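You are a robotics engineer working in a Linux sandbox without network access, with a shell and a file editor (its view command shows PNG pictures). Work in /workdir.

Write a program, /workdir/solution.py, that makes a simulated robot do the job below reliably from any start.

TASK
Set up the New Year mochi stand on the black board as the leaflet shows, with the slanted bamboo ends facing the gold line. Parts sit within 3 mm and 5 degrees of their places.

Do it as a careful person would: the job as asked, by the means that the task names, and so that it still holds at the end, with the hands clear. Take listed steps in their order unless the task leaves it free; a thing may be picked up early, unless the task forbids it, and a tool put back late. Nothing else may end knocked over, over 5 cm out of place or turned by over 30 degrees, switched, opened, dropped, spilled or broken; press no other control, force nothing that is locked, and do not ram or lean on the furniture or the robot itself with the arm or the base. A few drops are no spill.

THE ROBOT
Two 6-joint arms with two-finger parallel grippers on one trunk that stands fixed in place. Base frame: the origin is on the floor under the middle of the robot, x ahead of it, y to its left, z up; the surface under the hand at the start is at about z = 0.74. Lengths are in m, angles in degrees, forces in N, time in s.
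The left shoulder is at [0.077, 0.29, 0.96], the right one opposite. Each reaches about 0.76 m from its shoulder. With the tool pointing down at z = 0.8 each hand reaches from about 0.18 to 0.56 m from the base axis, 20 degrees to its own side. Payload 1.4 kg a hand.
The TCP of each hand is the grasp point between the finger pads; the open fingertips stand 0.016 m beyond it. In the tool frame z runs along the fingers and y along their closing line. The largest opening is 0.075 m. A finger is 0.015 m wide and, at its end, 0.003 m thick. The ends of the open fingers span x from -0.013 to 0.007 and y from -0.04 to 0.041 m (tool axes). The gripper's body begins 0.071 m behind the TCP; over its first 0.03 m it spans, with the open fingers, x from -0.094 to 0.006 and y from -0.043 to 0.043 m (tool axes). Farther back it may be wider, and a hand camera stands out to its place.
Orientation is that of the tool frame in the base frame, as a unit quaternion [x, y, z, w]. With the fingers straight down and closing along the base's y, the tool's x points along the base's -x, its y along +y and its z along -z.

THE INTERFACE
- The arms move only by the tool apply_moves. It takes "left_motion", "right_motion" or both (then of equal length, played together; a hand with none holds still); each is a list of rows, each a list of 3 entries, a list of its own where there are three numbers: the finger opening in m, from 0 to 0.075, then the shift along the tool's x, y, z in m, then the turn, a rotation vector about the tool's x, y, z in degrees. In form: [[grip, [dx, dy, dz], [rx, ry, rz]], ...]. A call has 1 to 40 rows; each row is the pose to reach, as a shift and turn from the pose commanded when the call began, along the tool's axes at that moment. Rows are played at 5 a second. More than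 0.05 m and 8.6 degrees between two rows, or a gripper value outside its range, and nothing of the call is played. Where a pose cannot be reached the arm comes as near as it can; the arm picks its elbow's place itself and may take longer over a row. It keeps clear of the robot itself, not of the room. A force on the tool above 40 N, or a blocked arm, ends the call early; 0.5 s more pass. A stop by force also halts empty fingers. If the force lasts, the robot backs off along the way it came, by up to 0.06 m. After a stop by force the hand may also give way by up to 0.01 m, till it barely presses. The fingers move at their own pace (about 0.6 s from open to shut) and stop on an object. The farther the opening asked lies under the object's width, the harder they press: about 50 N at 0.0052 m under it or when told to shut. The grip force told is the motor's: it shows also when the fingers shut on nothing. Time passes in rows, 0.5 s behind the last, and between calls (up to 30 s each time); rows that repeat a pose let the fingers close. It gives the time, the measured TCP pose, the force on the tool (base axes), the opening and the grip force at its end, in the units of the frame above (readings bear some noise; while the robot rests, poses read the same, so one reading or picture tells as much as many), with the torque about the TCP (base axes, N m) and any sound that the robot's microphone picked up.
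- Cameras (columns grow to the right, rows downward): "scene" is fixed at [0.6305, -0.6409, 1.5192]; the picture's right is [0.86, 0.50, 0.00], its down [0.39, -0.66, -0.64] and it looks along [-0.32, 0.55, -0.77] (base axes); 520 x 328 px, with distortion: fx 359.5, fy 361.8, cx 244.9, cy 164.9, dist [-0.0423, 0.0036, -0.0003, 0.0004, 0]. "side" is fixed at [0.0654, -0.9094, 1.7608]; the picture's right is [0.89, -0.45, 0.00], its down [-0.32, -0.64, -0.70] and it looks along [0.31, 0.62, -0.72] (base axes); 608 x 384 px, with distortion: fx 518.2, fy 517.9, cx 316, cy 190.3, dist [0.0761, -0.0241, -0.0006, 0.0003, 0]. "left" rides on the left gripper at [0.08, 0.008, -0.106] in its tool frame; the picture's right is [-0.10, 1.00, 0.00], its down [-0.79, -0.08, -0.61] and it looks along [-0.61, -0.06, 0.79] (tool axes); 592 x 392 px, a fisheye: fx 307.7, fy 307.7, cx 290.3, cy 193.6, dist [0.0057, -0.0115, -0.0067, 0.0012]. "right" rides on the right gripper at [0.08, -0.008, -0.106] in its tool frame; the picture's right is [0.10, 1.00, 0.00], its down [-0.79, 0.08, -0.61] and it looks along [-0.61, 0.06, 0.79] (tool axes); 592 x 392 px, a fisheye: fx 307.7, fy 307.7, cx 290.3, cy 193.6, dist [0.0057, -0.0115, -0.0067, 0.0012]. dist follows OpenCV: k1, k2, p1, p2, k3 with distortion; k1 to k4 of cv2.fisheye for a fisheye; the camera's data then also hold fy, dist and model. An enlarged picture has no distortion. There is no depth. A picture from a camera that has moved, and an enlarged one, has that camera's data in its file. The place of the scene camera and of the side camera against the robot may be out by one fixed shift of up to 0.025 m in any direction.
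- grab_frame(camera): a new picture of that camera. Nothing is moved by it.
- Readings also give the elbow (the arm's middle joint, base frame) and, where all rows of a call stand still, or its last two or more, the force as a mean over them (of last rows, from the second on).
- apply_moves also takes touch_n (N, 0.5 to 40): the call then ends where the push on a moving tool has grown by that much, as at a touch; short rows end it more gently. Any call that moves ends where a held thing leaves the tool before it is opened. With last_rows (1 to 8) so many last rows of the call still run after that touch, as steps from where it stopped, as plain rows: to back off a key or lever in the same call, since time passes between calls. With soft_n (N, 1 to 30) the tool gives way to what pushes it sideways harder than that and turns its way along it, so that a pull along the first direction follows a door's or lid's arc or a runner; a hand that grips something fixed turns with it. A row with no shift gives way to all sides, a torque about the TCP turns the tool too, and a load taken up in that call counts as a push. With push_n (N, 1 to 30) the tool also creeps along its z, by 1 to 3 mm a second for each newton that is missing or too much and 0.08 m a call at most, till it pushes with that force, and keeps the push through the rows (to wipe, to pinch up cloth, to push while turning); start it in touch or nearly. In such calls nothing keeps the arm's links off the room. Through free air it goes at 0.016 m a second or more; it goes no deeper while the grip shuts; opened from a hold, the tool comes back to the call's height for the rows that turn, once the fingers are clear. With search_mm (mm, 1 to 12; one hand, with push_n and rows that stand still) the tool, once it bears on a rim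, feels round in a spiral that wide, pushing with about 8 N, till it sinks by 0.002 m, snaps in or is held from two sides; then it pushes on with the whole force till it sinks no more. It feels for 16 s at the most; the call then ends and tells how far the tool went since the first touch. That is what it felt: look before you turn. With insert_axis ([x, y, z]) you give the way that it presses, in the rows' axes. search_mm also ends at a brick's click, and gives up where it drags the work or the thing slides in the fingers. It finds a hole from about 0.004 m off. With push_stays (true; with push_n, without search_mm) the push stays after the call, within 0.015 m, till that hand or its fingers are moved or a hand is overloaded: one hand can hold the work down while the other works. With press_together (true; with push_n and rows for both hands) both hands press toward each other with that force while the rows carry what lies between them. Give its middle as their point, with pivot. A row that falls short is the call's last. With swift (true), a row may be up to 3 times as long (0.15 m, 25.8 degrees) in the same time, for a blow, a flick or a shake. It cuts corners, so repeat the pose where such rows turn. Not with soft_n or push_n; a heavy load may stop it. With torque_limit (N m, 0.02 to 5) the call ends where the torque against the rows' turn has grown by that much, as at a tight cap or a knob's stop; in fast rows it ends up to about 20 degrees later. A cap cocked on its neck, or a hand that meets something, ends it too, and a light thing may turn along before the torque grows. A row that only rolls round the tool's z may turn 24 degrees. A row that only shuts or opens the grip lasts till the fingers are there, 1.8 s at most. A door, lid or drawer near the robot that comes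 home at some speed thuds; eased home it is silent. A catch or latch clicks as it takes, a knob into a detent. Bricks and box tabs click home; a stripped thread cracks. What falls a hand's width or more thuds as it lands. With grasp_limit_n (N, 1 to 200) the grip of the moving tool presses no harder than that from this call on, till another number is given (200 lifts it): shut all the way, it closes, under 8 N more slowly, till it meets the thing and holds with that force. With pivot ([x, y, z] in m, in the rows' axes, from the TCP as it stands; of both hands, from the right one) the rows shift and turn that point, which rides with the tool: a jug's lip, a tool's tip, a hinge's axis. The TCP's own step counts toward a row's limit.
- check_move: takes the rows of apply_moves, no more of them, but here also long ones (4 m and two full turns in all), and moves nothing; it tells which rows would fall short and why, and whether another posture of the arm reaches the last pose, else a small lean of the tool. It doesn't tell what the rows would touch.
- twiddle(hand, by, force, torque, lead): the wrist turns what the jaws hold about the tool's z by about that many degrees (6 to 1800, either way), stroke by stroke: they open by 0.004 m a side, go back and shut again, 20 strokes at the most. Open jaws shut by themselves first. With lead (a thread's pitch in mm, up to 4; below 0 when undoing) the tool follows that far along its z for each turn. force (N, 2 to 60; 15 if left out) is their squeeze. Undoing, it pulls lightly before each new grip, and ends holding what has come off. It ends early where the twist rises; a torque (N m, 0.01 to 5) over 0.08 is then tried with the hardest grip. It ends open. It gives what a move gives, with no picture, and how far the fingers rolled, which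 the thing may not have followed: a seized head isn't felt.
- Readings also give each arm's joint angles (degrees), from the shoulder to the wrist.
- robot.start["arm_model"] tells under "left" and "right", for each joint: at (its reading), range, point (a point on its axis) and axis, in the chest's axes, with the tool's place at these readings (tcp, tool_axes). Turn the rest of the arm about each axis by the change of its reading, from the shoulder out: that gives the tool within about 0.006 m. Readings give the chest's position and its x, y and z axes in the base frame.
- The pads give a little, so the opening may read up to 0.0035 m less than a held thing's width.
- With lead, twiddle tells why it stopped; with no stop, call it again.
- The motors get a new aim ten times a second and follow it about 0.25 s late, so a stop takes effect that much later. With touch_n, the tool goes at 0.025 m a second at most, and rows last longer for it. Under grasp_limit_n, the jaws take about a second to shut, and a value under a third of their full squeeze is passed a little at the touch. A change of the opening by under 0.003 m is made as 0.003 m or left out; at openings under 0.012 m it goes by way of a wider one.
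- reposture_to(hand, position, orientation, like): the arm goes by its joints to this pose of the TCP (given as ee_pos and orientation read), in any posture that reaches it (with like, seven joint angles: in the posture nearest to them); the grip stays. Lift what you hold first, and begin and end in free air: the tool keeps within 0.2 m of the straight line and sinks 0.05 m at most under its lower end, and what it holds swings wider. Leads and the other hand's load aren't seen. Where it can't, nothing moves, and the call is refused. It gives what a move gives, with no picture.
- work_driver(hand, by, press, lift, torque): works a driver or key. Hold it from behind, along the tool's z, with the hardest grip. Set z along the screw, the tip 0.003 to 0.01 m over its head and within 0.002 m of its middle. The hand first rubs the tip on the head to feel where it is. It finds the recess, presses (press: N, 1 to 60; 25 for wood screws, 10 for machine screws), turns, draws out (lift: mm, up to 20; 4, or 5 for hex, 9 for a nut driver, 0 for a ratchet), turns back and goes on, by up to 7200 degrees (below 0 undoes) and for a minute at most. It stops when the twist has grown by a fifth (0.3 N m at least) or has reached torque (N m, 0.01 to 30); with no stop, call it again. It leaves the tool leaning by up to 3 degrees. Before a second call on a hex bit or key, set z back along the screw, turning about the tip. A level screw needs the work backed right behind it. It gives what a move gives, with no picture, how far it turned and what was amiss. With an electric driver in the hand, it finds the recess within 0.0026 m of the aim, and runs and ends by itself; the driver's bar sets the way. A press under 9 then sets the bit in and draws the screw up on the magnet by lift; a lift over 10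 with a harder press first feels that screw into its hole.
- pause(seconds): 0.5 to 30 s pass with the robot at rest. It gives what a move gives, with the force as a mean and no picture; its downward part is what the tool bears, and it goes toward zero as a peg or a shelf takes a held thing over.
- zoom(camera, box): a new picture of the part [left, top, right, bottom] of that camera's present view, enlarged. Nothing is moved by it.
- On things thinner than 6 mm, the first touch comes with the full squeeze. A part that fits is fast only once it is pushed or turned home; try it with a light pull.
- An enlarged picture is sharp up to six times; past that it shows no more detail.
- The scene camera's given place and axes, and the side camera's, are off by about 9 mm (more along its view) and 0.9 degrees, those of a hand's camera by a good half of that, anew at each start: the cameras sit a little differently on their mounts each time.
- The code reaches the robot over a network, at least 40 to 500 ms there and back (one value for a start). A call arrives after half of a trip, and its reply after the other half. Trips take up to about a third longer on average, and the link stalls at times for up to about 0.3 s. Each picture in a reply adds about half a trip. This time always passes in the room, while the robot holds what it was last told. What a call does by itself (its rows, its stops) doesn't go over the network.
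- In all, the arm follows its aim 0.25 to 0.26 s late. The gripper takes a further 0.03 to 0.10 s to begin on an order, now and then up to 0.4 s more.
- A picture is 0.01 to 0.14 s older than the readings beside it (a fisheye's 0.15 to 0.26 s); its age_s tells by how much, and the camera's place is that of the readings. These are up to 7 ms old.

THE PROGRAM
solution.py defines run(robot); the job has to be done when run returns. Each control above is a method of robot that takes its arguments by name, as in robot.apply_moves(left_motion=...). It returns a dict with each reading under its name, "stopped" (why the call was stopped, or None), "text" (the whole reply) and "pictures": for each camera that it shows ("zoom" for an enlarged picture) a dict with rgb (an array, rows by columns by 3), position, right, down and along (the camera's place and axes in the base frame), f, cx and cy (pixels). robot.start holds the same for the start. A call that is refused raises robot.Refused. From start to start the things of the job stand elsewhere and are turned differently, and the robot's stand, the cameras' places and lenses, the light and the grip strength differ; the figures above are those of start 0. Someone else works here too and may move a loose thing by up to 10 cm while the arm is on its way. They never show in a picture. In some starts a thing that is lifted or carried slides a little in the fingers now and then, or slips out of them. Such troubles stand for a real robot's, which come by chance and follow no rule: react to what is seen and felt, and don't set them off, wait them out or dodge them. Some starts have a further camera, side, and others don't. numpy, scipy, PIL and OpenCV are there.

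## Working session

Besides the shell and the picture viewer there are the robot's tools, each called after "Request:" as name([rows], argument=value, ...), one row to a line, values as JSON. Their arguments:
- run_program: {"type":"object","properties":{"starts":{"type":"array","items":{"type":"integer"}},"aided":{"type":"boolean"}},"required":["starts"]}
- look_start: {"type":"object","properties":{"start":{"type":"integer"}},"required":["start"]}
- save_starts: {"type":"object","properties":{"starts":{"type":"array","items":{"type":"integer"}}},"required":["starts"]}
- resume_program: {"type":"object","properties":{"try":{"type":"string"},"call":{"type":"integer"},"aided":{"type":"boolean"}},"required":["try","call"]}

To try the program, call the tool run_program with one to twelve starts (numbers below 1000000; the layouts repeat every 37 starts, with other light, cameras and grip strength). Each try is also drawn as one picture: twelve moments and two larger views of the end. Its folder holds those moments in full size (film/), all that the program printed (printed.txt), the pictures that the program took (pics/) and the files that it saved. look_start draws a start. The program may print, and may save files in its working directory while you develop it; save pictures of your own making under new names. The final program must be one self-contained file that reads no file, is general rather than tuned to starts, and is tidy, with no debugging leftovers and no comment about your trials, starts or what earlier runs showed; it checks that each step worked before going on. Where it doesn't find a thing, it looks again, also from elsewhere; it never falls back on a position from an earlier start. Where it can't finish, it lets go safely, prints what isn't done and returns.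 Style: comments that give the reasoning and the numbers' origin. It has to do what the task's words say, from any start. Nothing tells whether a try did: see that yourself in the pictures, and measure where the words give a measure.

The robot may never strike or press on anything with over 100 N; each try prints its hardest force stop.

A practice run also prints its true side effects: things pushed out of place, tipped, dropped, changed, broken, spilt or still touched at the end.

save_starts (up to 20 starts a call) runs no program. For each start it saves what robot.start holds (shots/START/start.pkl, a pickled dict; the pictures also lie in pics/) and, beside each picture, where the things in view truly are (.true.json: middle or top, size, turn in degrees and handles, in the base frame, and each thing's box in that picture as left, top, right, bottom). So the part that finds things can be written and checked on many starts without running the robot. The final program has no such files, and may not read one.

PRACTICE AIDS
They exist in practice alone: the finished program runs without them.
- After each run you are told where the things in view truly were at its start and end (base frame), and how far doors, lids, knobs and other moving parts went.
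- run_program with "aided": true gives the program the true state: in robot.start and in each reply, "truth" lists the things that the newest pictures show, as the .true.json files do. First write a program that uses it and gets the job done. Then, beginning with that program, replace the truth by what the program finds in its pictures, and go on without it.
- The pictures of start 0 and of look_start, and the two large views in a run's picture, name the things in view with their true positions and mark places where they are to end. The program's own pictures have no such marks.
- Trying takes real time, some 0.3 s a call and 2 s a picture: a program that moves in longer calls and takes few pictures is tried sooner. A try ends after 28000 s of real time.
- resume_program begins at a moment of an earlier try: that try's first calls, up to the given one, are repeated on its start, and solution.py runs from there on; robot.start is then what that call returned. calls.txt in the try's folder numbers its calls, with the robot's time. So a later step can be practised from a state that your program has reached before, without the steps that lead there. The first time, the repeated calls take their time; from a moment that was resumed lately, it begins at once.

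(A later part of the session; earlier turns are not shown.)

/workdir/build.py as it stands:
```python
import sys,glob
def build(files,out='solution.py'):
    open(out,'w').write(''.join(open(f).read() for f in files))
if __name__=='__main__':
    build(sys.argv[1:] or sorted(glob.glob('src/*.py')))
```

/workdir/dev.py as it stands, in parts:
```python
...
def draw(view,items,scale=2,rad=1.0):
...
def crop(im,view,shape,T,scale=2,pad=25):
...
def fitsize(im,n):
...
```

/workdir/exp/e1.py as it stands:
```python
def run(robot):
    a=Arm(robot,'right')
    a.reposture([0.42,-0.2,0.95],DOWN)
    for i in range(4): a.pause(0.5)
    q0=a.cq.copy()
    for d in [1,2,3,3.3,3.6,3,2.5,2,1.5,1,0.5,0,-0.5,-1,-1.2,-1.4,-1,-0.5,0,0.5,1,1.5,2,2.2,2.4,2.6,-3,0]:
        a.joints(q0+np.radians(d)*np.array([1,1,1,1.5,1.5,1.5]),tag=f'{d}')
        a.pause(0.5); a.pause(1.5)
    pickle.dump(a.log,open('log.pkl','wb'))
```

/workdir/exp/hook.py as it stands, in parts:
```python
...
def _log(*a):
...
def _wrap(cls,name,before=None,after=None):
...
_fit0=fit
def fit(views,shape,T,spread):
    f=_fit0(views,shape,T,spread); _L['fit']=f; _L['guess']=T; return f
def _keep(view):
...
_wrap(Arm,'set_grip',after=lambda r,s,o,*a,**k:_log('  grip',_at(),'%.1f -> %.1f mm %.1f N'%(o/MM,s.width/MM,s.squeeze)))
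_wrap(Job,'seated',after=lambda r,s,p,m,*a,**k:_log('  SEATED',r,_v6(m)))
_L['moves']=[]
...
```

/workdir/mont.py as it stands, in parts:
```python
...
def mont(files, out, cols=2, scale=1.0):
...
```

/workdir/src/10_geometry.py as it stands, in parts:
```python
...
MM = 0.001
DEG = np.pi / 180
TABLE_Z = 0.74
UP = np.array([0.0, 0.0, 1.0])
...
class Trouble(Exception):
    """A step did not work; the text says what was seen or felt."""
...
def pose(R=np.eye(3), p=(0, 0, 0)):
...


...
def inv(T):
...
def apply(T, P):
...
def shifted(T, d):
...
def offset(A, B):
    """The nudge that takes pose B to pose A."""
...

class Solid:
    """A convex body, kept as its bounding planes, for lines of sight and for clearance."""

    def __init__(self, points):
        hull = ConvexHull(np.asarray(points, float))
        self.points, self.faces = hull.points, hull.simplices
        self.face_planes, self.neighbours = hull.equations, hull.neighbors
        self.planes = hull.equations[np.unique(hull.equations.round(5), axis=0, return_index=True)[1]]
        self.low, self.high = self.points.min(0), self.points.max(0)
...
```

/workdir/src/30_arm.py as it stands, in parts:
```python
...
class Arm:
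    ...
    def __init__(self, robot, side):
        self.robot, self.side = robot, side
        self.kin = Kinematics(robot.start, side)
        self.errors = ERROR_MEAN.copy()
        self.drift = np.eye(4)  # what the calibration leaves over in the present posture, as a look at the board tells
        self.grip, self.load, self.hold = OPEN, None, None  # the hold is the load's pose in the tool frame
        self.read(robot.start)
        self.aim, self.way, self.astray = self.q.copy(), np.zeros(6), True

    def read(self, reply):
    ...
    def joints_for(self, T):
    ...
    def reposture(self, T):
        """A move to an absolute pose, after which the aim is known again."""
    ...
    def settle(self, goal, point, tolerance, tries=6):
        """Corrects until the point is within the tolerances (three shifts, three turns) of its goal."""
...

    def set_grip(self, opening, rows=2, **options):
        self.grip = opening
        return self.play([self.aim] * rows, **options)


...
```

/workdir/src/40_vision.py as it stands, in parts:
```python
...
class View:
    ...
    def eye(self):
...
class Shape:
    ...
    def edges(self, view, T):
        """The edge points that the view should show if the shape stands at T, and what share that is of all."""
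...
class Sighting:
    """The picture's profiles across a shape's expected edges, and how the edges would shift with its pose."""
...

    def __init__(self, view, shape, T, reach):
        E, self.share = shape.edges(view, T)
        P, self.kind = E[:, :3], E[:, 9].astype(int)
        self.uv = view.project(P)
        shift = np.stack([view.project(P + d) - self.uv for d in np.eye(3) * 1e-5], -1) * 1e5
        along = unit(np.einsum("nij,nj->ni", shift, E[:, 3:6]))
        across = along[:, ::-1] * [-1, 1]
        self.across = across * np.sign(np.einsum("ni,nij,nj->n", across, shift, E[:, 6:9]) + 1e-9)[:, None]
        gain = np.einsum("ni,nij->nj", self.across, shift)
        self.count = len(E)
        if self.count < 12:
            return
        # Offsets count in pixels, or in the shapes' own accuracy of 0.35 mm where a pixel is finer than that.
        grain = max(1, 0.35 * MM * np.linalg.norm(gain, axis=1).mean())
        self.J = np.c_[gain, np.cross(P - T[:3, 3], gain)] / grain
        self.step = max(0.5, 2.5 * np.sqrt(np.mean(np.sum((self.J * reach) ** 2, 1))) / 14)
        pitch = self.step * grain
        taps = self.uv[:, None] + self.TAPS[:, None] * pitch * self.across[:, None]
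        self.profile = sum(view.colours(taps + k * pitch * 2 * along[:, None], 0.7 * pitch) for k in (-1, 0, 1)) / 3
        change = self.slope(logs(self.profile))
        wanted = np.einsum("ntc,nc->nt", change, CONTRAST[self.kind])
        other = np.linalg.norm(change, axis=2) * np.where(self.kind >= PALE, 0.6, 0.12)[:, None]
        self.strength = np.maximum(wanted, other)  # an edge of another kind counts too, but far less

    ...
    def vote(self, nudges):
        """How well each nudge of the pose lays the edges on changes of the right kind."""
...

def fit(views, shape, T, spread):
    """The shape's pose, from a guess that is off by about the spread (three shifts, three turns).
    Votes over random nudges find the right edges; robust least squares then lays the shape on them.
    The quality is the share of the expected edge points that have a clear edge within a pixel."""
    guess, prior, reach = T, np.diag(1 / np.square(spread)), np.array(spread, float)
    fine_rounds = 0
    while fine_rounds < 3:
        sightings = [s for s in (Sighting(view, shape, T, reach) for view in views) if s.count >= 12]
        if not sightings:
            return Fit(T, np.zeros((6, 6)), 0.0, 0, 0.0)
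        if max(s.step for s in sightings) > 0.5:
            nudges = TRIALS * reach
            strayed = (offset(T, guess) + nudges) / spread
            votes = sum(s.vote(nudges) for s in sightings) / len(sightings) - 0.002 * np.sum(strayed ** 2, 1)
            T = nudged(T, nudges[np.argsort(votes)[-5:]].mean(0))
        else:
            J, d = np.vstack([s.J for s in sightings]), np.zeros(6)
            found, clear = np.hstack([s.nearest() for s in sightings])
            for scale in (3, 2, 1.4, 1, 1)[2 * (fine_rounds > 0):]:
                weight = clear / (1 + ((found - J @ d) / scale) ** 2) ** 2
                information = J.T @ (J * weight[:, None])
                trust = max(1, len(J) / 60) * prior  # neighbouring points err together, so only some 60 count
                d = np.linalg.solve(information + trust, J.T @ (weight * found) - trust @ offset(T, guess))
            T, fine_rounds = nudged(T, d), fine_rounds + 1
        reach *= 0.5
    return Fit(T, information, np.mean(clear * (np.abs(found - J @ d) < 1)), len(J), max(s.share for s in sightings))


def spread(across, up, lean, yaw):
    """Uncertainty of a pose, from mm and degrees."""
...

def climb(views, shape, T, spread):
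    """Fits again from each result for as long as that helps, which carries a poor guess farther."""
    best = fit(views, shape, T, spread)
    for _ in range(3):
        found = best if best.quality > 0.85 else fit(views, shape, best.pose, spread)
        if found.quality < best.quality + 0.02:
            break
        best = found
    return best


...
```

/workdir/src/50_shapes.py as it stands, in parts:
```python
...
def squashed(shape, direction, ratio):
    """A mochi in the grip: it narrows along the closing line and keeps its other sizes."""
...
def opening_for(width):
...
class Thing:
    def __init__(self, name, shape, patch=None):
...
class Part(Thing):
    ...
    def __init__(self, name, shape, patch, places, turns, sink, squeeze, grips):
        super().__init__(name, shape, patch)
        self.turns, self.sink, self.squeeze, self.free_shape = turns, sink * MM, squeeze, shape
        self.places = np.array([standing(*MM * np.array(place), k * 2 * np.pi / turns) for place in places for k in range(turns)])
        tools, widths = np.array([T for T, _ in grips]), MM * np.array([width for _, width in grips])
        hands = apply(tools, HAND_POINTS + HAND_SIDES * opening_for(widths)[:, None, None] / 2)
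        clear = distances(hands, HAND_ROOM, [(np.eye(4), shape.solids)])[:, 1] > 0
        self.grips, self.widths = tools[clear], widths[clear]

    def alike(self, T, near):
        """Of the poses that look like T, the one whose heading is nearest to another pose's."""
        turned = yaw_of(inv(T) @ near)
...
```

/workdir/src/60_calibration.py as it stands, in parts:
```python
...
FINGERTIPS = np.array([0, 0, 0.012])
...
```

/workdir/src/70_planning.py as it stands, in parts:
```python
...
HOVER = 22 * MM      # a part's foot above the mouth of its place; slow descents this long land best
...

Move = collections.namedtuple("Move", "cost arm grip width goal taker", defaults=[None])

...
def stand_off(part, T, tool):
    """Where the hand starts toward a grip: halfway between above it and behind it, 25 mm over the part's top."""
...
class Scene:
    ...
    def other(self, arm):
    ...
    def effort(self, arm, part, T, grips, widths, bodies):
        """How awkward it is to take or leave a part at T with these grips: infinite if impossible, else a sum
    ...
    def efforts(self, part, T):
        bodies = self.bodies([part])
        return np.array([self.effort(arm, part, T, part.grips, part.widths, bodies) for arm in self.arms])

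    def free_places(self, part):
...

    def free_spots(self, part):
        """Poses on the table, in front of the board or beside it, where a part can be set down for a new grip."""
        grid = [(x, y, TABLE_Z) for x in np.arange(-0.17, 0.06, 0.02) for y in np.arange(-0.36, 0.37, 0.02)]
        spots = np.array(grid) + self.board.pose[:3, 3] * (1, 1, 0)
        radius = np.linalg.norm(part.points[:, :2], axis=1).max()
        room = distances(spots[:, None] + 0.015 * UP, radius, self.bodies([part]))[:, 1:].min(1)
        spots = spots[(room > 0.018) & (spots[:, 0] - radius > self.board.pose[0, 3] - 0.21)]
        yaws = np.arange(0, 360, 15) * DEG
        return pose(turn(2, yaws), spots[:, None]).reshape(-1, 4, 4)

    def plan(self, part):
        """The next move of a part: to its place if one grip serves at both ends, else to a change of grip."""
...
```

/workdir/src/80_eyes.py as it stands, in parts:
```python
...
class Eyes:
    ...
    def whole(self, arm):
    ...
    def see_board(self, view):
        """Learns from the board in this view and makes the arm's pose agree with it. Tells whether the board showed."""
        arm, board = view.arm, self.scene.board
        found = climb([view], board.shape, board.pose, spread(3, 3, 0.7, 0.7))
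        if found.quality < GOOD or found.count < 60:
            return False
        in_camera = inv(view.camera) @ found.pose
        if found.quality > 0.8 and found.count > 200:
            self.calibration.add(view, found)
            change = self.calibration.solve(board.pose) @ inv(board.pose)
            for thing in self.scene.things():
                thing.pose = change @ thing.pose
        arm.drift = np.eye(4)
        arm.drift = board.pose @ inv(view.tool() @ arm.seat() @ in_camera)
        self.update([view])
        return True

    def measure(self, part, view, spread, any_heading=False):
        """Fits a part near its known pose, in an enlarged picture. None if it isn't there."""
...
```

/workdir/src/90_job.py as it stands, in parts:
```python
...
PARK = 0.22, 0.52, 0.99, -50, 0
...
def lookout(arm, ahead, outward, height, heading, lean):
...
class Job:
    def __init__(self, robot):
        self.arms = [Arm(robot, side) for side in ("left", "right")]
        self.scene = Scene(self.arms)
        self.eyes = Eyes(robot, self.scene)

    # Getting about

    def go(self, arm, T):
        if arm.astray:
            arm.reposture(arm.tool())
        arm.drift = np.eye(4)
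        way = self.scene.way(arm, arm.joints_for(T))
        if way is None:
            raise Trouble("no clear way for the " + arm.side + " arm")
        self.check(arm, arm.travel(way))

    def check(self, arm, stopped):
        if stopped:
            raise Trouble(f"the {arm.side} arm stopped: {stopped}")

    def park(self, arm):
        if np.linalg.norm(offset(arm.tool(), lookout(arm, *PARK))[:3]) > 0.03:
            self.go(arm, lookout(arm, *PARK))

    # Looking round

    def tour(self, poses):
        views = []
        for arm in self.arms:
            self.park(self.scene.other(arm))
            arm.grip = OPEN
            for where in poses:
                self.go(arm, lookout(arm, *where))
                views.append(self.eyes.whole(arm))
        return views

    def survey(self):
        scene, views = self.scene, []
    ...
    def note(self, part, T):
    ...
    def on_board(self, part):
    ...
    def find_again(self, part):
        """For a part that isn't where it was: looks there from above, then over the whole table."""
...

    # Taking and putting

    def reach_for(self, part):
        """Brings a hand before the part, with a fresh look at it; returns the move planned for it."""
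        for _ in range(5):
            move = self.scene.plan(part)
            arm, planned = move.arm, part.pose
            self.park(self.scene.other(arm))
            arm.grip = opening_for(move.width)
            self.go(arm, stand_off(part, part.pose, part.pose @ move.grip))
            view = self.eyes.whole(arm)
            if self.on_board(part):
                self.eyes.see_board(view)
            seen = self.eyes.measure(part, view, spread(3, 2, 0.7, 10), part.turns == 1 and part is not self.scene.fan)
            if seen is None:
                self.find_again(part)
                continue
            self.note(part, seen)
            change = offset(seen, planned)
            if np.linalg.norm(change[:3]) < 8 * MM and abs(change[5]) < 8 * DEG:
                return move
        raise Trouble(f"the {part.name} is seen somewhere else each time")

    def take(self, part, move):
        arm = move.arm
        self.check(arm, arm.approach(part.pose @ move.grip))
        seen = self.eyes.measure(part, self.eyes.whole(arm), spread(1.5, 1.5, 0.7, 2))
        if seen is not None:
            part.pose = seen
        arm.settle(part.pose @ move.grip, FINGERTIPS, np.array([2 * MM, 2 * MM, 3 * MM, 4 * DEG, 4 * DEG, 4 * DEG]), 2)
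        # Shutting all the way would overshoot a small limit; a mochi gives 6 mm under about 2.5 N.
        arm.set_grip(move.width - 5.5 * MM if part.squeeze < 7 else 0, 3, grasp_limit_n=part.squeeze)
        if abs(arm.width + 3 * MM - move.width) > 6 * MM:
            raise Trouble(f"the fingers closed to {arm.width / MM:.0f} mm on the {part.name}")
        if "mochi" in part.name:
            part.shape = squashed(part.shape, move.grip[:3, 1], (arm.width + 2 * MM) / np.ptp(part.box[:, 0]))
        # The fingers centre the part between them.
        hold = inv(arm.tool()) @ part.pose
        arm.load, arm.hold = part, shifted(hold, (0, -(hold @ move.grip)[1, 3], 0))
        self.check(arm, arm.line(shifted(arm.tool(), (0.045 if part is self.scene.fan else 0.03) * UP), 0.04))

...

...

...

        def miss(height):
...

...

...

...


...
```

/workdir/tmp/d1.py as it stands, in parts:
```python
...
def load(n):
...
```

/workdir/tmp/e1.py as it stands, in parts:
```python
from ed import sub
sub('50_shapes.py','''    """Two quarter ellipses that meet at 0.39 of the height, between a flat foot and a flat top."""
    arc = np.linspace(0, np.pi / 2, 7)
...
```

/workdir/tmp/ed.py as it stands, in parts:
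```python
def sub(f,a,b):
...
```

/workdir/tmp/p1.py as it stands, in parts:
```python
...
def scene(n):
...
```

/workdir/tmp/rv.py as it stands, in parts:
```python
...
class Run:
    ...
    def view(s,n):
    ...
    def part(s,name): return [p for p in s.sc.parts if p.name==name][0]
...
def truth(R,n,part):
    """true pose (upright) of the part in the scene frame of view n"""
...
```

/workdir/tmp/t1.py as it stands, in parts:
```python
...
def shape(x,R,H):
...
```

```bash
cd /workdir && cat > tmp/t2.py <<'EOF'
from rv import *
import copy,re
ims=[]
for run in ('012_start19','012_start9'):
    R=Run(run)
    for l in open(f'/workdir/runs/{run}/log.txt'):
        m=re.match(r'  measure (\w+ mochi|orange) @(\d+)',l)
        if not m: continue
        name,n=m.group(1),int(m.group(2)); v=R.view(n); p=R.part(name); d=R.by[n]
        T=truth(R,n,p); held=d['hold'] is not None
        if T is None: continue
        S=p.free_shape; G=d['tool']@d['hold'] if held else p.pose
        out=[]
        for variant in range(3):
            Sh=S
            if held and 'mochi' in name and variant>0:
                Sh=squashed(S,(inv(G)@d['tool'])[:3,1],(d['opening']+2*MM)/np.ptp(p.box[:,0]))
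            v2=copy.copy(v); v2.screens=[s[:3]+((s[3] if s[0] is None or variant<2 else .3*MM),) for s in v.screens if s[0] is not p.shape]
            f=climb([v2],Sh,G,spread(2,2,1,3)); o=offset(f.pose,T)
            mid=apply(f.pose,np.array([0,0,.01]))-apply(T,np.array([0,0,.01]))
            out.append('%.2f n%3d %5.1f %5.1f %5.1f'%(f.quality,f.count,*mid/MM))
        print(run[4:],n,name[:5],'H' if held else ' ',' | '.join(out), '  w%.1f'%(d['opening']/MM))
        if held and 'mochi' in name and n in(73,78,125,130,87,108): ims.append(fitsize(crop(draw(v2,[(Sh,f.pose)],1,1.3),v,Sh,f.pose,1),400))
mont(ims[:8],'tmp/s.png',4)
EOF
python3 tmp/t2.py
```

```text
start19 64 large   0.90 n137   1.2  -0.2   0.2 | 0.90 n137   1.2  -0.2   0.2 | 0.90 n137   1.2  -0.2   0.2   w70.6
start19 67 large   0.99 n117   0.6   0.2   0.0 | 0.99 n117   0.6   0.2   0.0 | 0.99 n117   0.6   0.2   0.0   w70.6
start19 73 large H 0.74 n 84   0.0   2.4  -0.5 | 0.99 n 82   0.7  -0.0  -0.3 | 0.99 n 82   0.7  -0.0  -0.3   w51.0
start19 78 large H 0.72 n 53   3.7   1.5  -1.5 | 0.88 n 82   1.2   0.2  -0.4 | 0.88 n 83   1.2   0.2  -0.4   w51.0
start19 81 large H 0.71 n 79   1.6   2.4  -0.8 | 0.93 n 80   1.2   0.5  -0.4 | 0.93 n 80   1.2   0.5  -0.4   w51.0
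start19 88 large H 0.58 n 72   1.5  -1.9  -0.3 | 0.88 n 77   2.3   0.4  -0.5 | 0.88 n 79   2.3   0.4  -0.4   w51.0
start19 91 large H 0.84 n 75   9.1  -1.2  -3.7 | 0.96 n 75   1.2  -0.5  -0.8 | 0.96 n 75   1.2  -0.5  -0.8   w51.0
start19 98 large H 0.68 n 67   0.5  -2.3  -0.3 | 0.87 n 73   2.3   0.1  -0.5 | 0.85 n 75   2.3   0.1  -0.5   w51.0
start19 101 large H 0.84 n 70   9.4  -0.8  -2.9 | 0.99 n 77   1.8  -0.3  -0.6 | 0.99 n 77   1.8  -0.3  -0.6   w51.0
start19 108 large H 0.72 n 61  -0.1  -3.0  -0.3 | 0.90 n 63   2.5  -0.3  -0.4 | 0.88 n 70   2.5  -0.3  -0.4   w51.0
start19 112 large   0.96 n127  -0.6   0.1   0.1 | 0.96 n127  -0.6   0.1   0.1 | 0.96 n127  -0.6   0.1   0.1   w71.0
start19 115 small   0.95 n107  -1.5  -0.5   0.1 | 0.95 n107  -1.5  -0.5   0.1 | 0.95 n107  -1.5  -0.5   0.1   w58.0
start19 118 small   0.96 n105  -0.5   0.4  -0.1 | 0.96 n105  -0.5   0.4  -0.1 | 0.96 n105  -0.5   0.4  -0.1   w58.0
start19 125 small H 0.54 n 62   2.1   0.5   0.2 | 0.88 n 61   0.9  -1.1  -0.3 | 0.88 n 61   0.9  -1.1  -0.3   w36.4
start19 130 small H 0.86 n 29   4.1  -0.2  -0.6 | 0.77 n 31   2.3  -2.0  -1.3 | 0.81 n 31   2.7  -2.8  -1.8   w36.4
start19 134 small   0.87 n107   0.4  -0.1   0.2 | 0.87 n107   0.4  -0.1   0.2 | 0.89 n107   0.4  -0.2   0.2   w57.4
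start19 137 orang   0.99 n155   1.3  -0.6  -0.2 | 0.99 n155   1.3  -0.6  -0.2 | 0.99 n155   1.3  -0.6  -0.2   w44.4
start19 140 orang   0.95 n160   1.0  -0.6  -0.4 | 0.95 n160   1.0  -0.6  -0.4 | 0.95 n160   1.0  -0.6  -0.4   w44.4
start19 145 orang H 0.95 n105  -0.1   1.1  -1.7 | 0.95 n105  -0.1   1.1  -1.7 | 0.95 n105  -0.1   1.1  -1.7   w28.8
start19 150 orang H 0.85 n 97  -0.3   1.2  -1.0 | 0.85 n 97  -0.3   1.2  -1.0 | 0.85 n100  -0.3   1.2  -1.0   w28.8
start19 154 orang   0.87 n155   0.1   0.7  -1.0 | 0.87 n155   0.1   0.7  -1.0 | 0.87 n155   0.1   0.7  -1.0   w44.0
start9 78 large   0.91 n138  -0.3   0.8  -0.5 | 0.91 n138  -0.3   0.8  -0.5 | 0.91 n138  -0.3   0.8  -0.5   w71.0
start9 81 large   0.95 n138  -0.2   0.8  -0.4 | 0.95 n138  -0.2   0.8  -0.4 | 0.95 n138  -0.2   0.8  -0.4   w71.0
start9 87 large H 0.61 n100   0.1   1.9   0.3 | 0.91 n102   0.4   0.0   0.3 | 0.91 n102   0.4   0.0   0.3   w51.5
start9 92 large H 0.72 n 53   3.8   1.0  -1.2 | 0.96 n100   0.6  -0.1   0.1 | 0.96 n100   0.6  -0.1   0.1   w51.5
start9 96 large   0.91 n138  -0.3   0.1   0.4 | 0.91 n138  -0.3   0.1   0.4 | 0.91 n138  -0.3   0.1   0.4   w71.4
start9 99 small   0.92 n105   0.3  -0.1   0.3 | 0.92 n105   0.3  -0.1   0.3 | 0.92 n105   0.3  -0.1   0.3   w55.4
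start9 102 small   0.93 n106  -0.2   0.4   0.5 | 0.93 n106  -0.2   0.4   0.5 | 0.93 n106  -0.2   0.4   0.5   w55.4
start9 108 small H 0.55 n 69   0.9  -2.2   1.6 | 0.98 n 66   0.1   1.5  -0.2 | 0.98 n 66   0.1   1.5  -0.2   w36.5
start9 113 small H 0.65 n 36   3.7  -0.4  -0.7 | 0.94 n 36   1.4   1.0  -0.9 | 0.94 n 37   1.4   0.9  -0.9   w36.5
start9 117 small   0.81 n104   0.0  -1.1   0.6 | 0.81 n104   0.0  -1.1   0.6 | 0.81 n105   0.0  -1.1   0.6   w56.6
start9 120 orang   0.95 n146  -0.5  -0.4  -0.3 | 0.95 n146  -0.5  -0.4  -0.3 | 0.95 n146  -0.5  -0.4  -0.3   w44.5
start9 123 orang   0.84 n139  -0.5  -0.6  -0.4 | 0.84 n139  -0.5  -0.6  -0.4 | 0.84 n139  -0.5  -0.6  -0.4   w44.5
start9 128 orang H 0.73 n 78   1.1   0.5  -2.2 | 0.73 n 78   1.1   0.5  -2.2 | 0.73 n 78   1.1   0.5  -2.2   w28.2
start9 133 orang H 0.82 n 63   0.3   0.5  -1.3 | 0.82 n 63   0.3   0.5  -1.3 | 0.84 n 64   0.9   0.5  -1.6   w28.2
start9 136 orang H 0.77 n 72  -0.0   0.5  -1.1 | 0.77 n 72  -0.0   0.5  -1.1 | 0.77 n 72  -0.0   0.5  -1.1   w28.2
start9 140 orang H 0.85 n 66   0.3   1.1  -1.4 | 0.85 n 66   0.3   1.1  -1.4 | 0.85 n 69  -0.1   1.0  -1.2   w28.2
start9 144 orang   0.77 n136   0.3   0.8  -0.9 | 0.77 n136   0.3   0.8  -0.9 | 0.79 n137   0.5   0.8  -1.1   w44.2
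```

View /workdir/tmp/s.png

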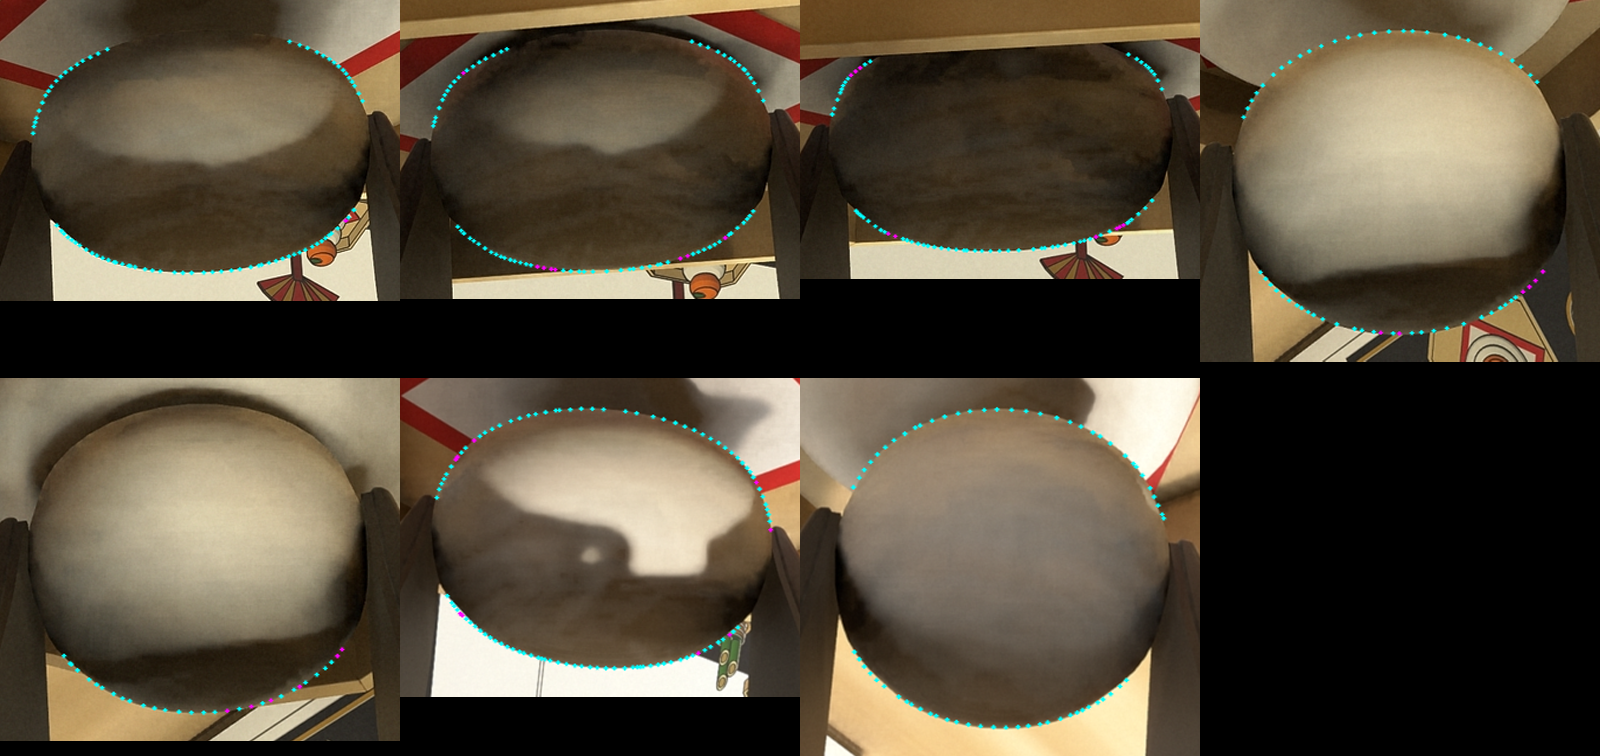

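```bash
cd /workdir && python3 - <<'EOF'
import re
t=open('runs/012_start19/calls_text.txt').read().split('--- ')
for b in t:
    if b and int(b.split()[0]) in (180,183,184,185,242,244):
        L=b.split('\n'); print(L[0][:200]); print('\n'.join(l[:230] for l in L[1:] if l.startswith('right') and 'elbow' not in l or 'reach' in l))
EOF
cat > tmp/m2.py <<'EOF'
import sys; sys.path.insert(0,'/workdir')
from dev import *
M=pickle.load(open(f'/workdir/runs/{sys.argv[1]}/moves.pkl','rb'))
for m in M:
    if int(sys.argv[2])<=m['n']+1<=int(sys.argv[3]):
        print(m['n']+1,m['by'],m['side'],len(m['path']),'\n  want',(m['path'][-1]-m['at0'])/DEG,'\n  miss',(m['at1']-m['path'][-1])/DEG,'\n  lag ',(m['aim1']-m['q1'])/DEG,'q',(m['q1']/DEG).round(0))
EOF
python3 tmp/m2.py 012_start19 177 186
```

```text
180 apply_moves right_motion=22 rows, last [0.05, 0.0239, 0.0209, 0.1177, -2.0282, -0.8099, 1.9387]
right_ee_pos: [0.4103, -0.0751, 0.765]
right_orientation: [0.784, -0.594, -0.136, -0.121]
right_contact_force: [0.4, -0.5, 1.2]
right_mean force: [0.21, -0.6, 2.36]
right_moment: [-0.09, 0.01, 0.02]
right_gripper_width: 0.05
right_grasp_force: 0.2
right_joint angles: [30.4, 41.2, 0.0, 98.9, 32.7, 70.2, -74.0]
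right joints allow a turn about the tool's z of: [200.0, -40.0]
183 apply_moves right_motion=4 rows, last [0.05, -0.0108, 0.0011, -0.0162, -0.4194, -1.5181, -3.6005]
right_ee_pos: [0.4053, -0.0739, 0.7657]
right_orientation: [0.794, -0.578, -0.148, -0.12]
right_contact_force: [3.4, 1.2, -1.5]
right_mean force: [3.04, 1.24, -0.92]
right_moment: [-0.01, -0.07, -0.03]
right_gripper_width: 0.05
right_grasp_force: 0.1
right_joint angles: [30.4, 41.0, 0.0, 99.0, 33.9, 68.9, -76.3]
right joints allow a turn about the tool's z of: [200.0, -40.0]
184 apply_moves right_motion=4 rows, last [0.05, -0.0034, -0.0001, -0.0036, 0.4777, -0.5592, 1.9403]
right_ee_pos: [0.4033, -0.0736, 0.7661]
right_orientation: [0.788, -0.584, -0.152, -0.118]
right_contact_force: [3.8, 1.8, -0.9]
right_mean force: [3.58, 1.76, -1.67]
right_moment: [-0.04, -0.12, 0.01]
right_gripper_width: 0.05
right_grasp_force: 0.1
right_joint angles: [30.5, 41.0, 0.0, 99.0, 34.1, 68.6, -75.3]
right joints allow a turn about the tool's z of: [200.0, -40.0]
185 apply_moves right_motion=3 rows, last [0.0, -0.0, -0.0, 0.0, 0.0, -0.0, 0.0] grasp_limit_n=25
right_ee_pos: [0.4028, -0.0735, 0.7663]
right_orientation: [0.788, -0.584, -0.153, -0.118]
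right_contact_force: [2.5, 1.2, 1.1]
right_mean force: [3.59, 1.34, -0.66]
right_moment: [-0.07, -0.08, 0.03]
right_gripper_width: 0.0363
right_grasp_force: 21.7
right_joint angles: [30.5, 40.9, 0.0, 99.1, 34.2, 68.5, -75.3]
right joints allow a turn about the tool's z of: [200.0, -40.0]
242 grab_frame camera=right

244 apply_moves right_motion=2 rows, last [0.05, -0.0, -0.0, 0.0, 0.0, -0.0, 0.0]
right_ee_pos: [0.2829, 0.1084, 0.7682]
right_orientation: [-0.622, 0.75, 0.174, 0.14]
right_contact_force: [-0.2, -0.2, -0.1]
right_mean force: [-0.22, 0.05, 0.22]
right_moment: [0.01, 0.03, -0.02]
right_gripper_width: 0.0503
right_grasp_force: 0.1
right_joint angles: [58.3, 44.5, 0.0, 93.8, 19.5, 76.5, -18.4]
right hand out of reach, approached as far as the arm can: row 1 (row 1: the arm can't take that pose from this posture; short by 0.0 m and 3.0 degrees)
right joints allow a turn about the tool's z of: [140.0, -100.0]
177 travel right 18 
  want [ 80.799  19.971  -2.642 -22.499 -20.418 -70.807] 
  miss [-0.508  0.87   0.114 -0.422  1.041 -0.555] 
  lag  [ 0.868  0.484 -1.26  -0.385 -1.807 -0.182] q [ 28.  30.  90.  54.  71. -77.]
180 approach right 20 
  want [  3.184  10.22    9.6   -21.497  -1.345   3.225] 
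  miss [-0.775  1.12  -0.35  -0.24   0.231 -0.542] 
  lag  [ 1.276  0.293  1.044 -0.558 -1.671  1.213] q [ 30.  41.  99.  33.  70. -74.]
183 nudge right 1 
  want [ 0.    -0.848  0.     1.267 -1.976 -1.465] 
  miss [ 0.003  0.834  0.128 -0.299  0.665 -0.683] 
  lag  [ 1.272 -2.36   0.919  1.093 -1.918 -0.081] q [ 30.  41.  99.  34.  69. -76.]
184 nudge right 1 
  want [ 0.    -0.872  0.     0.    -0.623  1.249] 
  miss [ 0.046  0.872 -0.005  0.267  0.342 -0.403] 
  lag  [ 1.227 -2.981  0.924  0.876 -2.048  1.115] q [ 30.  41.  99.  34.  69. -75.]
186 line right 5 
  want [-0.035 -3.646 -1.659  5.319 -0.002 -0.038] 
  miss [ 0.328  0.978  0.071 -0.336 -0.096  0.04 ] 
  lag  [ 0.93  -2.871 -1.169  1.12  -1.852  1.117] q [ 31.  38.  97.  39.  68. -75.]
```

```bash
cd /workdir && cat > tmp/e2.py <<'EOF'
from ed import sub
# stops
sub('30_arm.py','''                self.aim, self.way, self.astray = self.q.copy(), np.zeros(6), True
                return stopped''','''                self.aim, self.way, self.astray = self.q.copy(), np.zeros(6), "now the measured one" not in stopped
                return stopped''')
# riders
sub('40_vision.py','''    def __init__(self, view, shape, T, reach):
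        E, self.share = shape.edges(view, T)''','''    def __init__(self, view, shape, T, reach, seat=np.eye(4)):
        E, self.share = shape.edges(view, T @ seat)''')
sub('40_vision.py','''def fit(views, shape, T, spread):
    """The shape's pose, from a guess that is off by about the spread (three shifts, three turns).
''','''def fit(views, shape, T, spread, riders=()):
    """The shape's pose, from a guess that is off by about the spread (three shifts, three turns).
    Riders are further shapes, with their poses on it.
''')
sub('40_vision.py','''        sightings = [s for s in (Sighting(view, shape, T, reach) for view in views) if s.count >= 12]
''','''        sightings = [Sighting(view, member, T, reach, seat) for view in views for member, seat in [(shape, np.eye(4)), *riders]]
        sightings = [s for s in sightings if s.count >= 12]
''')
sub('40_vision.py','''            votes = sum(s.vote(nudges) for s in sightings) / len(sightings) - 0.002 * np.sum(strayed ** 2, 1)
''','''            votes = np.average([s.vote(nudges) for s in sightings], 0, [s.count for s in sightings])
            votes -= 0.002 * np.sum(strayed ** 2, 1)
''')
sub('40_vision.py','''def climb(views, shape, T, spread):''','''def climb(views, shape, T, spread, riders=()):''')
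sub('40_vision.py','''    best = fit(views, shape, T, spread)
''','''    best = fit(views, shape, T, spread, riders)
''')
sub('40_vision.py','''fit(views, shape, best.pose, spread)''','''fit(views, shape, best.pose, spread, riders)''')
sub('80_eyes.py','''        """Learns from the board in this view and makes the arm's pose agree with it. Tells whether the board showed."""
        arm, board = view.arm, self.scene.board
        found = climb([view], board.shape, board.pose, spread(3, 3, 0.7, 0.7))
''','''        """Learns from the board in this view and makes the arm's pose agree with it. Tells whether the board showed.
        The pedestal and the dish hide much of it, so once they sit in their places their own edges count with it."""
        arm, board = view.arm, self.scene.board
        riders = [(part.shape, inv(board.pose) @ part.pose) for part in self.scene.parts[:2] if part.done]
        found = climb([view], board.shape, board.pose, spread(3, 3, 0.7, 0.7), riders)
''')
sub('50_shapes.py','''        self.grips, self.widths = tools[clear], widths[clear]
''','''        self.grips, self.widths = tools[clear], widths[clear]
        self.doubts = np.zeros((2, len(self.grips)))  # for each arm and grip; grows when a move with it fails
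        self.done, self.tries = False, 0
''')
sub('70_planning.py','''"cost arm grip width goal taker", defaults=[None])''','''"cost arm grip width goal taker", defaults=[None])''')
sub('70_planning.py','''        return np.array([self.effort(arm, part, T, part.grips, part.widths, bodies) for arm in self.arms])''',
'''        return np.array([self.effort(arm, part, T, part.grips, part.widths, bodies) for arm in self.arms]) + part.doubts''')
sub('exp/hook.py','''def fit(views,shape,T,spread):
    f=_fit0(views,shape,T,spread)''','''def fit(views,shape,T,spread,*a):
    f=_fit0(views,shape,T,spread,*a)''')
s=open('/workdir/src/90_job.py').read()
head=s[:s.index('    # Getting about')]
s=head+'''    # Getting about

    def move(self, arm, motion, *arguments):
        """Runs a motion. A soft load that settles in the grip is taken for a lost one, so then it goes on."""
        for _ in range(3):
            stopped = motion(*arguments)
            if not stopped:
                return
            if "left the tool" not in stopped or (arm.load and not arm.feels_load()):
                break
        raise Trouble(f"the {arm.side} arm: {stopped}")

    def go(self, arm, T):
        def travel():
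            way = self.scene.way(arm, arm.joints_for(T))
            return "no clear way" if way is None else arm.travel(way)

        if arm.astray:
            arm.reposture(arm.tool())
        arm.drift = np.eye(4)
        self.move(arm, travel)

    def park(self, arm):
        if np.linalg.norm(offset(arm.tool(), lookout(arm, *PARK))[:3]) > 0.03:
            self.go(arm, lookout(arm, *PARK))

'''+s[s.index('    # Looking round'):s.index('    # Taking and putting')]+'''    # Taking and putting

    def look(self, arm, part, spread, any_heading=False):
        """Measures a part from where the hand is; near the board, against the board."""
        view = self.eyes.whole(arm)
        if self.on_board(part):
            self.eyes.see_board(view)
        return self.eyes.measure(part, view, spread, any_heading)

    def reach_for(self, part):
        """Brings an open hand round the part, with a fresh look before and after; returns the move planned for it."""
        for attempt in range(6):
            move = self.scene.plan(part)
            arm, planned = move.arm, part.pose
            self.park(self.scene.other(arm))
            arm.grip = opening_for(move.width)
            self.go(arm, stand_off(part, part.pose, part.pose @ move.grip))
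            seen = self.look(arm, part, spread(3, 2, 0.7, 10), part.turns == 1 and not part.tries and part is not self.scene.fan)
            if seen is None:
                self.find_again(part)
                continue
            self.note(part, seen)
            if not near(seen, planned, 8, 8):
                continue
            self.move(arm, arm.approach, part.pose @ move.grip)
            seen = self.look(arm, part, spread(1.5, 1.5, 0.7, 2))
            if seen is not None and near(seen, part.pose, 5, 8):
                part.pose = seen
                return move
            if attempt >= 2:  # the hand may hide too much of it from here
                return move
            self.move(arm, arm.line, stand_off(part, part.pose, arm.tool()), 0.05)
        raise Trouble(f"the {part.name} is seen somewhere else each time")

    def take(self, part, move):
        arm = move.arm
        arm.settle(part.pose @ move.grip, FINGERTIPS, np.array([2 * MM, 2 * MM, 1.7 * MM, 4 * DEG, 4 * DEG, 4 * DEG]), 3)
        # Shutting all the way would overshoot a small limit; a mochi gives 6 mm under about 2.5 N.
        arm.set_grip(move.width - 5.5 * MM if part.squeeze < 7 else 0, 3, grasp_limit_n=part.squeeze)
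        if abs(arm.width + 3 * MM - move.width) > 6 * MM or not arm.feels_load():
            raise Trouble(f"the fingers closed to {arm.width / MM:.0f} mm on the {part.name}")
        if "mochi" in part.name:
            part.shape = squashed(part.shape, move.grip[:3, 1], (arm.width + 2 * MM) / np.ptp(part.box[:, 0]))
        # The fingers centre the part between them.
        hold = inv(arm.tool()) @ part.pose
        arm.load, arm.hold, part.done = part, shifted(hold, (0, -(hold @ move.grip)[1, 3], 0)), False
        self.move(arm, arm.line, shifted(arm.tool(), (0.045 if part is self.scene.fan else 0.03) * UP), 0.04)

    def see_load(self, arm, spread):
        """Measures how the hand holds its load, which may have slid."""
        view = self.eyes.whole(arm)
        self.eyes.see_board(view)
        seen = self.eyes.measure(arm.load, view, spread)
        if seen is None and arm.feels_load():
            seen = self.eyes.measure(arm.load, view, 3 * spread)
        if seen is None or not arm.feels_load():
            raise Trouble(f"the {arm.load.name} isn't in the hand as it should be")
        arm.hold = inv(arm.tool()) @ seen

    def put(self, part, move):
        arm, board = move.arm, self.scene.board
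        place = inv(board.pose) @ move.goal
        on_table = abs(move.goal[2, 3] - TABLE_Z) < 1e-4
        sink = 0 if on_table else part.sink
        tolerance = np.array([0.7 * MM, 0.7 * MM, (3 if sink else 1.5) * MM, 2 * DEG, 2 * DEG, 2 * DEG])
        if on_table:
            tolerance[:2] = 5 * MM

        def goal(height):
            return shifted(board.pose @ place, height * UP)

        def tool(height):
            return goal(height) @ inv(arm.hold)

        self.go(arm, tool(sink + HOVER))
        for attempt in range(4):
            for _ in range(3):
                self.see_load(arm, spread(2, 2, 1 if part.turns > 4 else 2, 3))
                if near(arm.tool() @ arm.hold, goal(sink + HOVER), 5, 4):
                    break
                self.move(arm, arm.line, tool(sink + HOVER), 0.03)
            # Each further move scatters by a millimetre, so what needs no pushing in is let go just over its place.
            self.move(arm, arm.approach, tool(sink + (5 if sink else 3) * MM))
            arm.settle(tool(sink + (4 if sink else 1.5) * MM), arm.hold[:3, 3], tolerance, 4)
            if sink:
                self.move(arm, arm.line, tool(-4 * MM), 0.01)
                self.see_load(arm, spread(1, 1, 1, 1))
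            if self.seated(part, offset(arm.tool() @ arm.hold, goal(0)), sink, tolerance):
                break
            self.move(arm, arm.line, tool(sink + HOVER), 0.03)
        else:
            raise Trouble(f"the {part.name} won't go into its place")
        self.let_go(arm, goal(0), move.width)

    def seated(self, part, miss, sink, tolerance):
        if sink:
            return miss[2] < sink - 3 * MM
        return np.all(np.abs(miss - [0, 0, 1.5 * MM, 0, 0, 0]) < 2 * tolerance)

    def let_go(self, arm, T, width):
        part, arm.load = arm.load, None
        part.pose, part.shape = T, part.free_shape
        arm.set_grip(opening_for(width))
        self.move(arm, arm.line, stand_off(part, part.pose, arm.tool()), 0.05)
        seen = self.look(arm, part, spread(2, 1.5, 1.5, 3))
        if seen is None:
            raise Trouble(f"the {part.name} isn't where it was let go")
        part.pose = seen
        if self.on_board(part):
            part.tries += 1
            part.done = self.scene.misplacement(part) < (0.6 if part.tries < 4 else 1)

    def work(self):
        self.survey()
        for part in self.scene.parts:
            for _ in range(6):
                if not part.done:
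                    move = self.reach_for(part)
                    self.take(part, move)
                    self.put(part, move)
        for arm in self.arms:
            self.park(arm)


def run(robot):
    Job(robot).work()
'''
open('/workdir/src/90_job.py','w').write(s)
sub('10_geometry.py','''class Solid:''','''def near(A, B, mm, degrees):
    d = offset(A, B)
    return np.linalg.norm(d[:3]) < mm * MM and np.linalg.norm(d[3:]) < degrees * DEG


class Solid:''')
sub('30_arm.py','''    def set_grip(self''','''    def feels_load(self):
        """Empty fingers shut all the way, or else stand with under 0.5 N; the thinnest part reads 2.2 mm."""
        return self.width > 1.2 * MM and self.squeeze > 1

    def set_grip(self''')
sub('70_planning.py','''    def free_spots(self''','''    def misplacement(self, part):
        """How far a part is from the nearest of its places, as a share of the 3 mm and 5 degrees allowed."""
        middle = pose(p=part.box.mean(0) * UP)
        misses = np.array([offset(part.alike(part.pose, T) @ middle, T @ middle) for T in self.free_places(part)])
        misses[:, 2] /= 2  # heights are measured less well, and only tell whether it has gone home
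        return np.maximum(np.linalg.norm(misses[:, :3], axis=1) / (3 * MM), np.linalg.norm(misses[:, 3:], axis=1) / (5 * DEG)).min()

    def free_spots(self''')
sub('exp/hook.py','''_wrap(Job,'seated',''','''_wrap(Scene,'misplacement',after=lambda r,s,p:_log('  MISPLACED',p.name,'%.2f'%r))
_wrap(Arm,'feels_load',after=lambda r,s:_log('  feels',r,'%.1f mm %.1f N'%(s.width/MM,s.squeeze)))
_wrap(Job,'seated',''')
EOF
cd tmp && python3 e2.py && cd .. && python3 build.py src/*.py exp/hook.py && python3 -c "import solution" && cat tmp/p1.py && cat tmp/lay.py | head -30
```

```text
Traceback (most recent call last):
  File "/workdir/tmp/e2.py", line 46, in <module>
    sub('exp/hook.py','''def fit(views,shape,T,spread):
    ~~~^^^^^^^^^^^^^^^^^^^^^^^^^^^^^^^^^^^^^^^^^^^^^^^^
  File "/workdir/tmp/ed.py", line 3, in sub
    s=open(f).read(); assert s.count(a)==1,(f,a,s.count(a)); open(f,'w').write(s.replace(a,b))
      ~~~~^^^
FileNotFoundError: [Errno 2] No such file or directory: 'exp/hook.py'
```

```bash
cd /workdir && cat > tmp/ed.py <<'EOF'
def sub(f,a,b):
    f=f if f.startswith('/') else '/workdir/'+f if f.startswith(('exp','tmp')) else '/workdir/src/'+f
    s=open(f).read(); assert s.count(a)==1,(f,a,s.count(a)); open(f,'w').write(s.replace(a,b))
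EOF
rm -r src && cp -r bak/src_ctx4 src && cd tmp && python3 e1.py && python3 e2.py && cd .. && python3 build.py src/*.py exp/hook.py && python3 -c "import solution" && cat tmp/p1.py && cat tmp/lay.py | head -30
```

```text
import sys; sys.path.insert(0,'tmp')
from dev import *
from lay import layout
NAME={'wooden pedestal':('pedestal',0),'offering dish':('dish',0),'large round mochi':('large mochi',0),'small round mochi':('small mochi',0),'little orange':('orange',90),'paper fan':('fan',90),'bamboo posy':('posy',90)}
def fill(sc,L):
    for t in L:
        c=t['centre']
        if t['name'] in NAME:
            n,d=NAME[t['name']]; p=[p for p in sc.parts if p.name==n and p.pose is None][0]; p.pose=standing(*c[:2],t['foot_top_z'][0],(t['yaw']+d)*DEG)
        if t['name']=='lacquer board': sc.board.pose=standing(c[0]-.006,c[1],.762)
        if t['name']=='stone holder': sc.holder.pose=standing(*c[:2],.74,(t['yaw']+90)*DEG)
        if t['name']=='mochi stand leaflet': sc.leaflet.pose=standing(*c[:2],.74,(t['yaw']+90)*DEG)
def scene(n):
    stub=Stub(load_start(n)); arms=[Arm(stub,s) for s in('left','right')]; sc=Scene(arms); fill(sc,layout(n)); return sc
def desc(arm,T):
    q=arm.joints_for(T); z=T[:3,2]; return '%d°/%d'%(np.arccos(-z[2])/DEG,arm.room(q)/DEG)
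if __name__=='__main__':
  for n in map(int,sys.argv[1:]):
    sc=scene(n); out=[]; t0=time.time()
    if sc.leaflet.pose is None: sc.leaflet.pose=standing(sc.board.pose[0,3]+.215,sc.board.pose[1,3]+(.07 if n in(16,18) else 0),.74)
    for p in sc.parts:
        for k in range(3):
            try: m=sc.plan(p)
            except Trouble as e: out.append(p.name+' FAIL'); p.pose=sc.free_places(p)[0]; break
            direct=m.goal[2,3]>.745 and m.taker is None
            out.append('%s%s %s %.1f %s>%s'%(p.name[:3],'' if direct else '*',m.arm.side[0],m.cost,desc(m.arm,p.pose@m.grip),desc(m.arm,m.goal@m.grip)))
            p.pose=m.goal
            if m.taker:
                p.pose=sc.free_places(p)[0]; out[-1]+=' (%s %.2f %.2f %.2f %d; %s>%s)'%(m.taker.arm.side[0],*m.goal[:3,3],yaw_of(m.goal)/DEG,desc(m.taker.arm,m.goal@m.taker.grip),desc(m.taker.arm,p.pose@m.taker.grip))
            if direct or m.taker: break
    print(n,'%.0fs'%(time.time()-t0),' | '.join(out),flush=True)
import json,glob,pickle,numpy as np
def layout(n):
    T={}
    for f in glob.glob(f'/workdir/shots/{n}/pics/*.true.json'):
        for t in json.load(open(f))['things']:
            T[(t['name'],tuple(t['centre']))]=t
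    return list(T.values())
if __name__=='__main__':
  short={'wooden pedestal':'ped','offering dish':'dish','large round mochi':'L','small round mochi':'S','little orange':'O','paper fan':'fan','bamboo posy':'P','lacquer board':'B'}
  others={}
  for n in range(20):
    L=layout(n); s=pickle.load(open(f'/workdir/shots/{n}/start.pkl','rb'))
    out=[]
    for k in ['lacquer board']+list(short)[:-1]:
        for t in L:
            if t['name']==k: out.append('%s(%.2f %.2f %d)'%(short[k],*t['centre'][:2],t['yaw']))
    for t in L:
        if t['name'] not in short and t['name']!='stone holder': others.setdefault(t['name'],[]).append((n,t['centre'],t['size'],t['yaw']))
    print(n,*out)
  for k,v in others.items():
    C=np.array([c for _,c,_,_ in v]); print(k,len(v),C.min(0),C.max(0),v[0][2])
```

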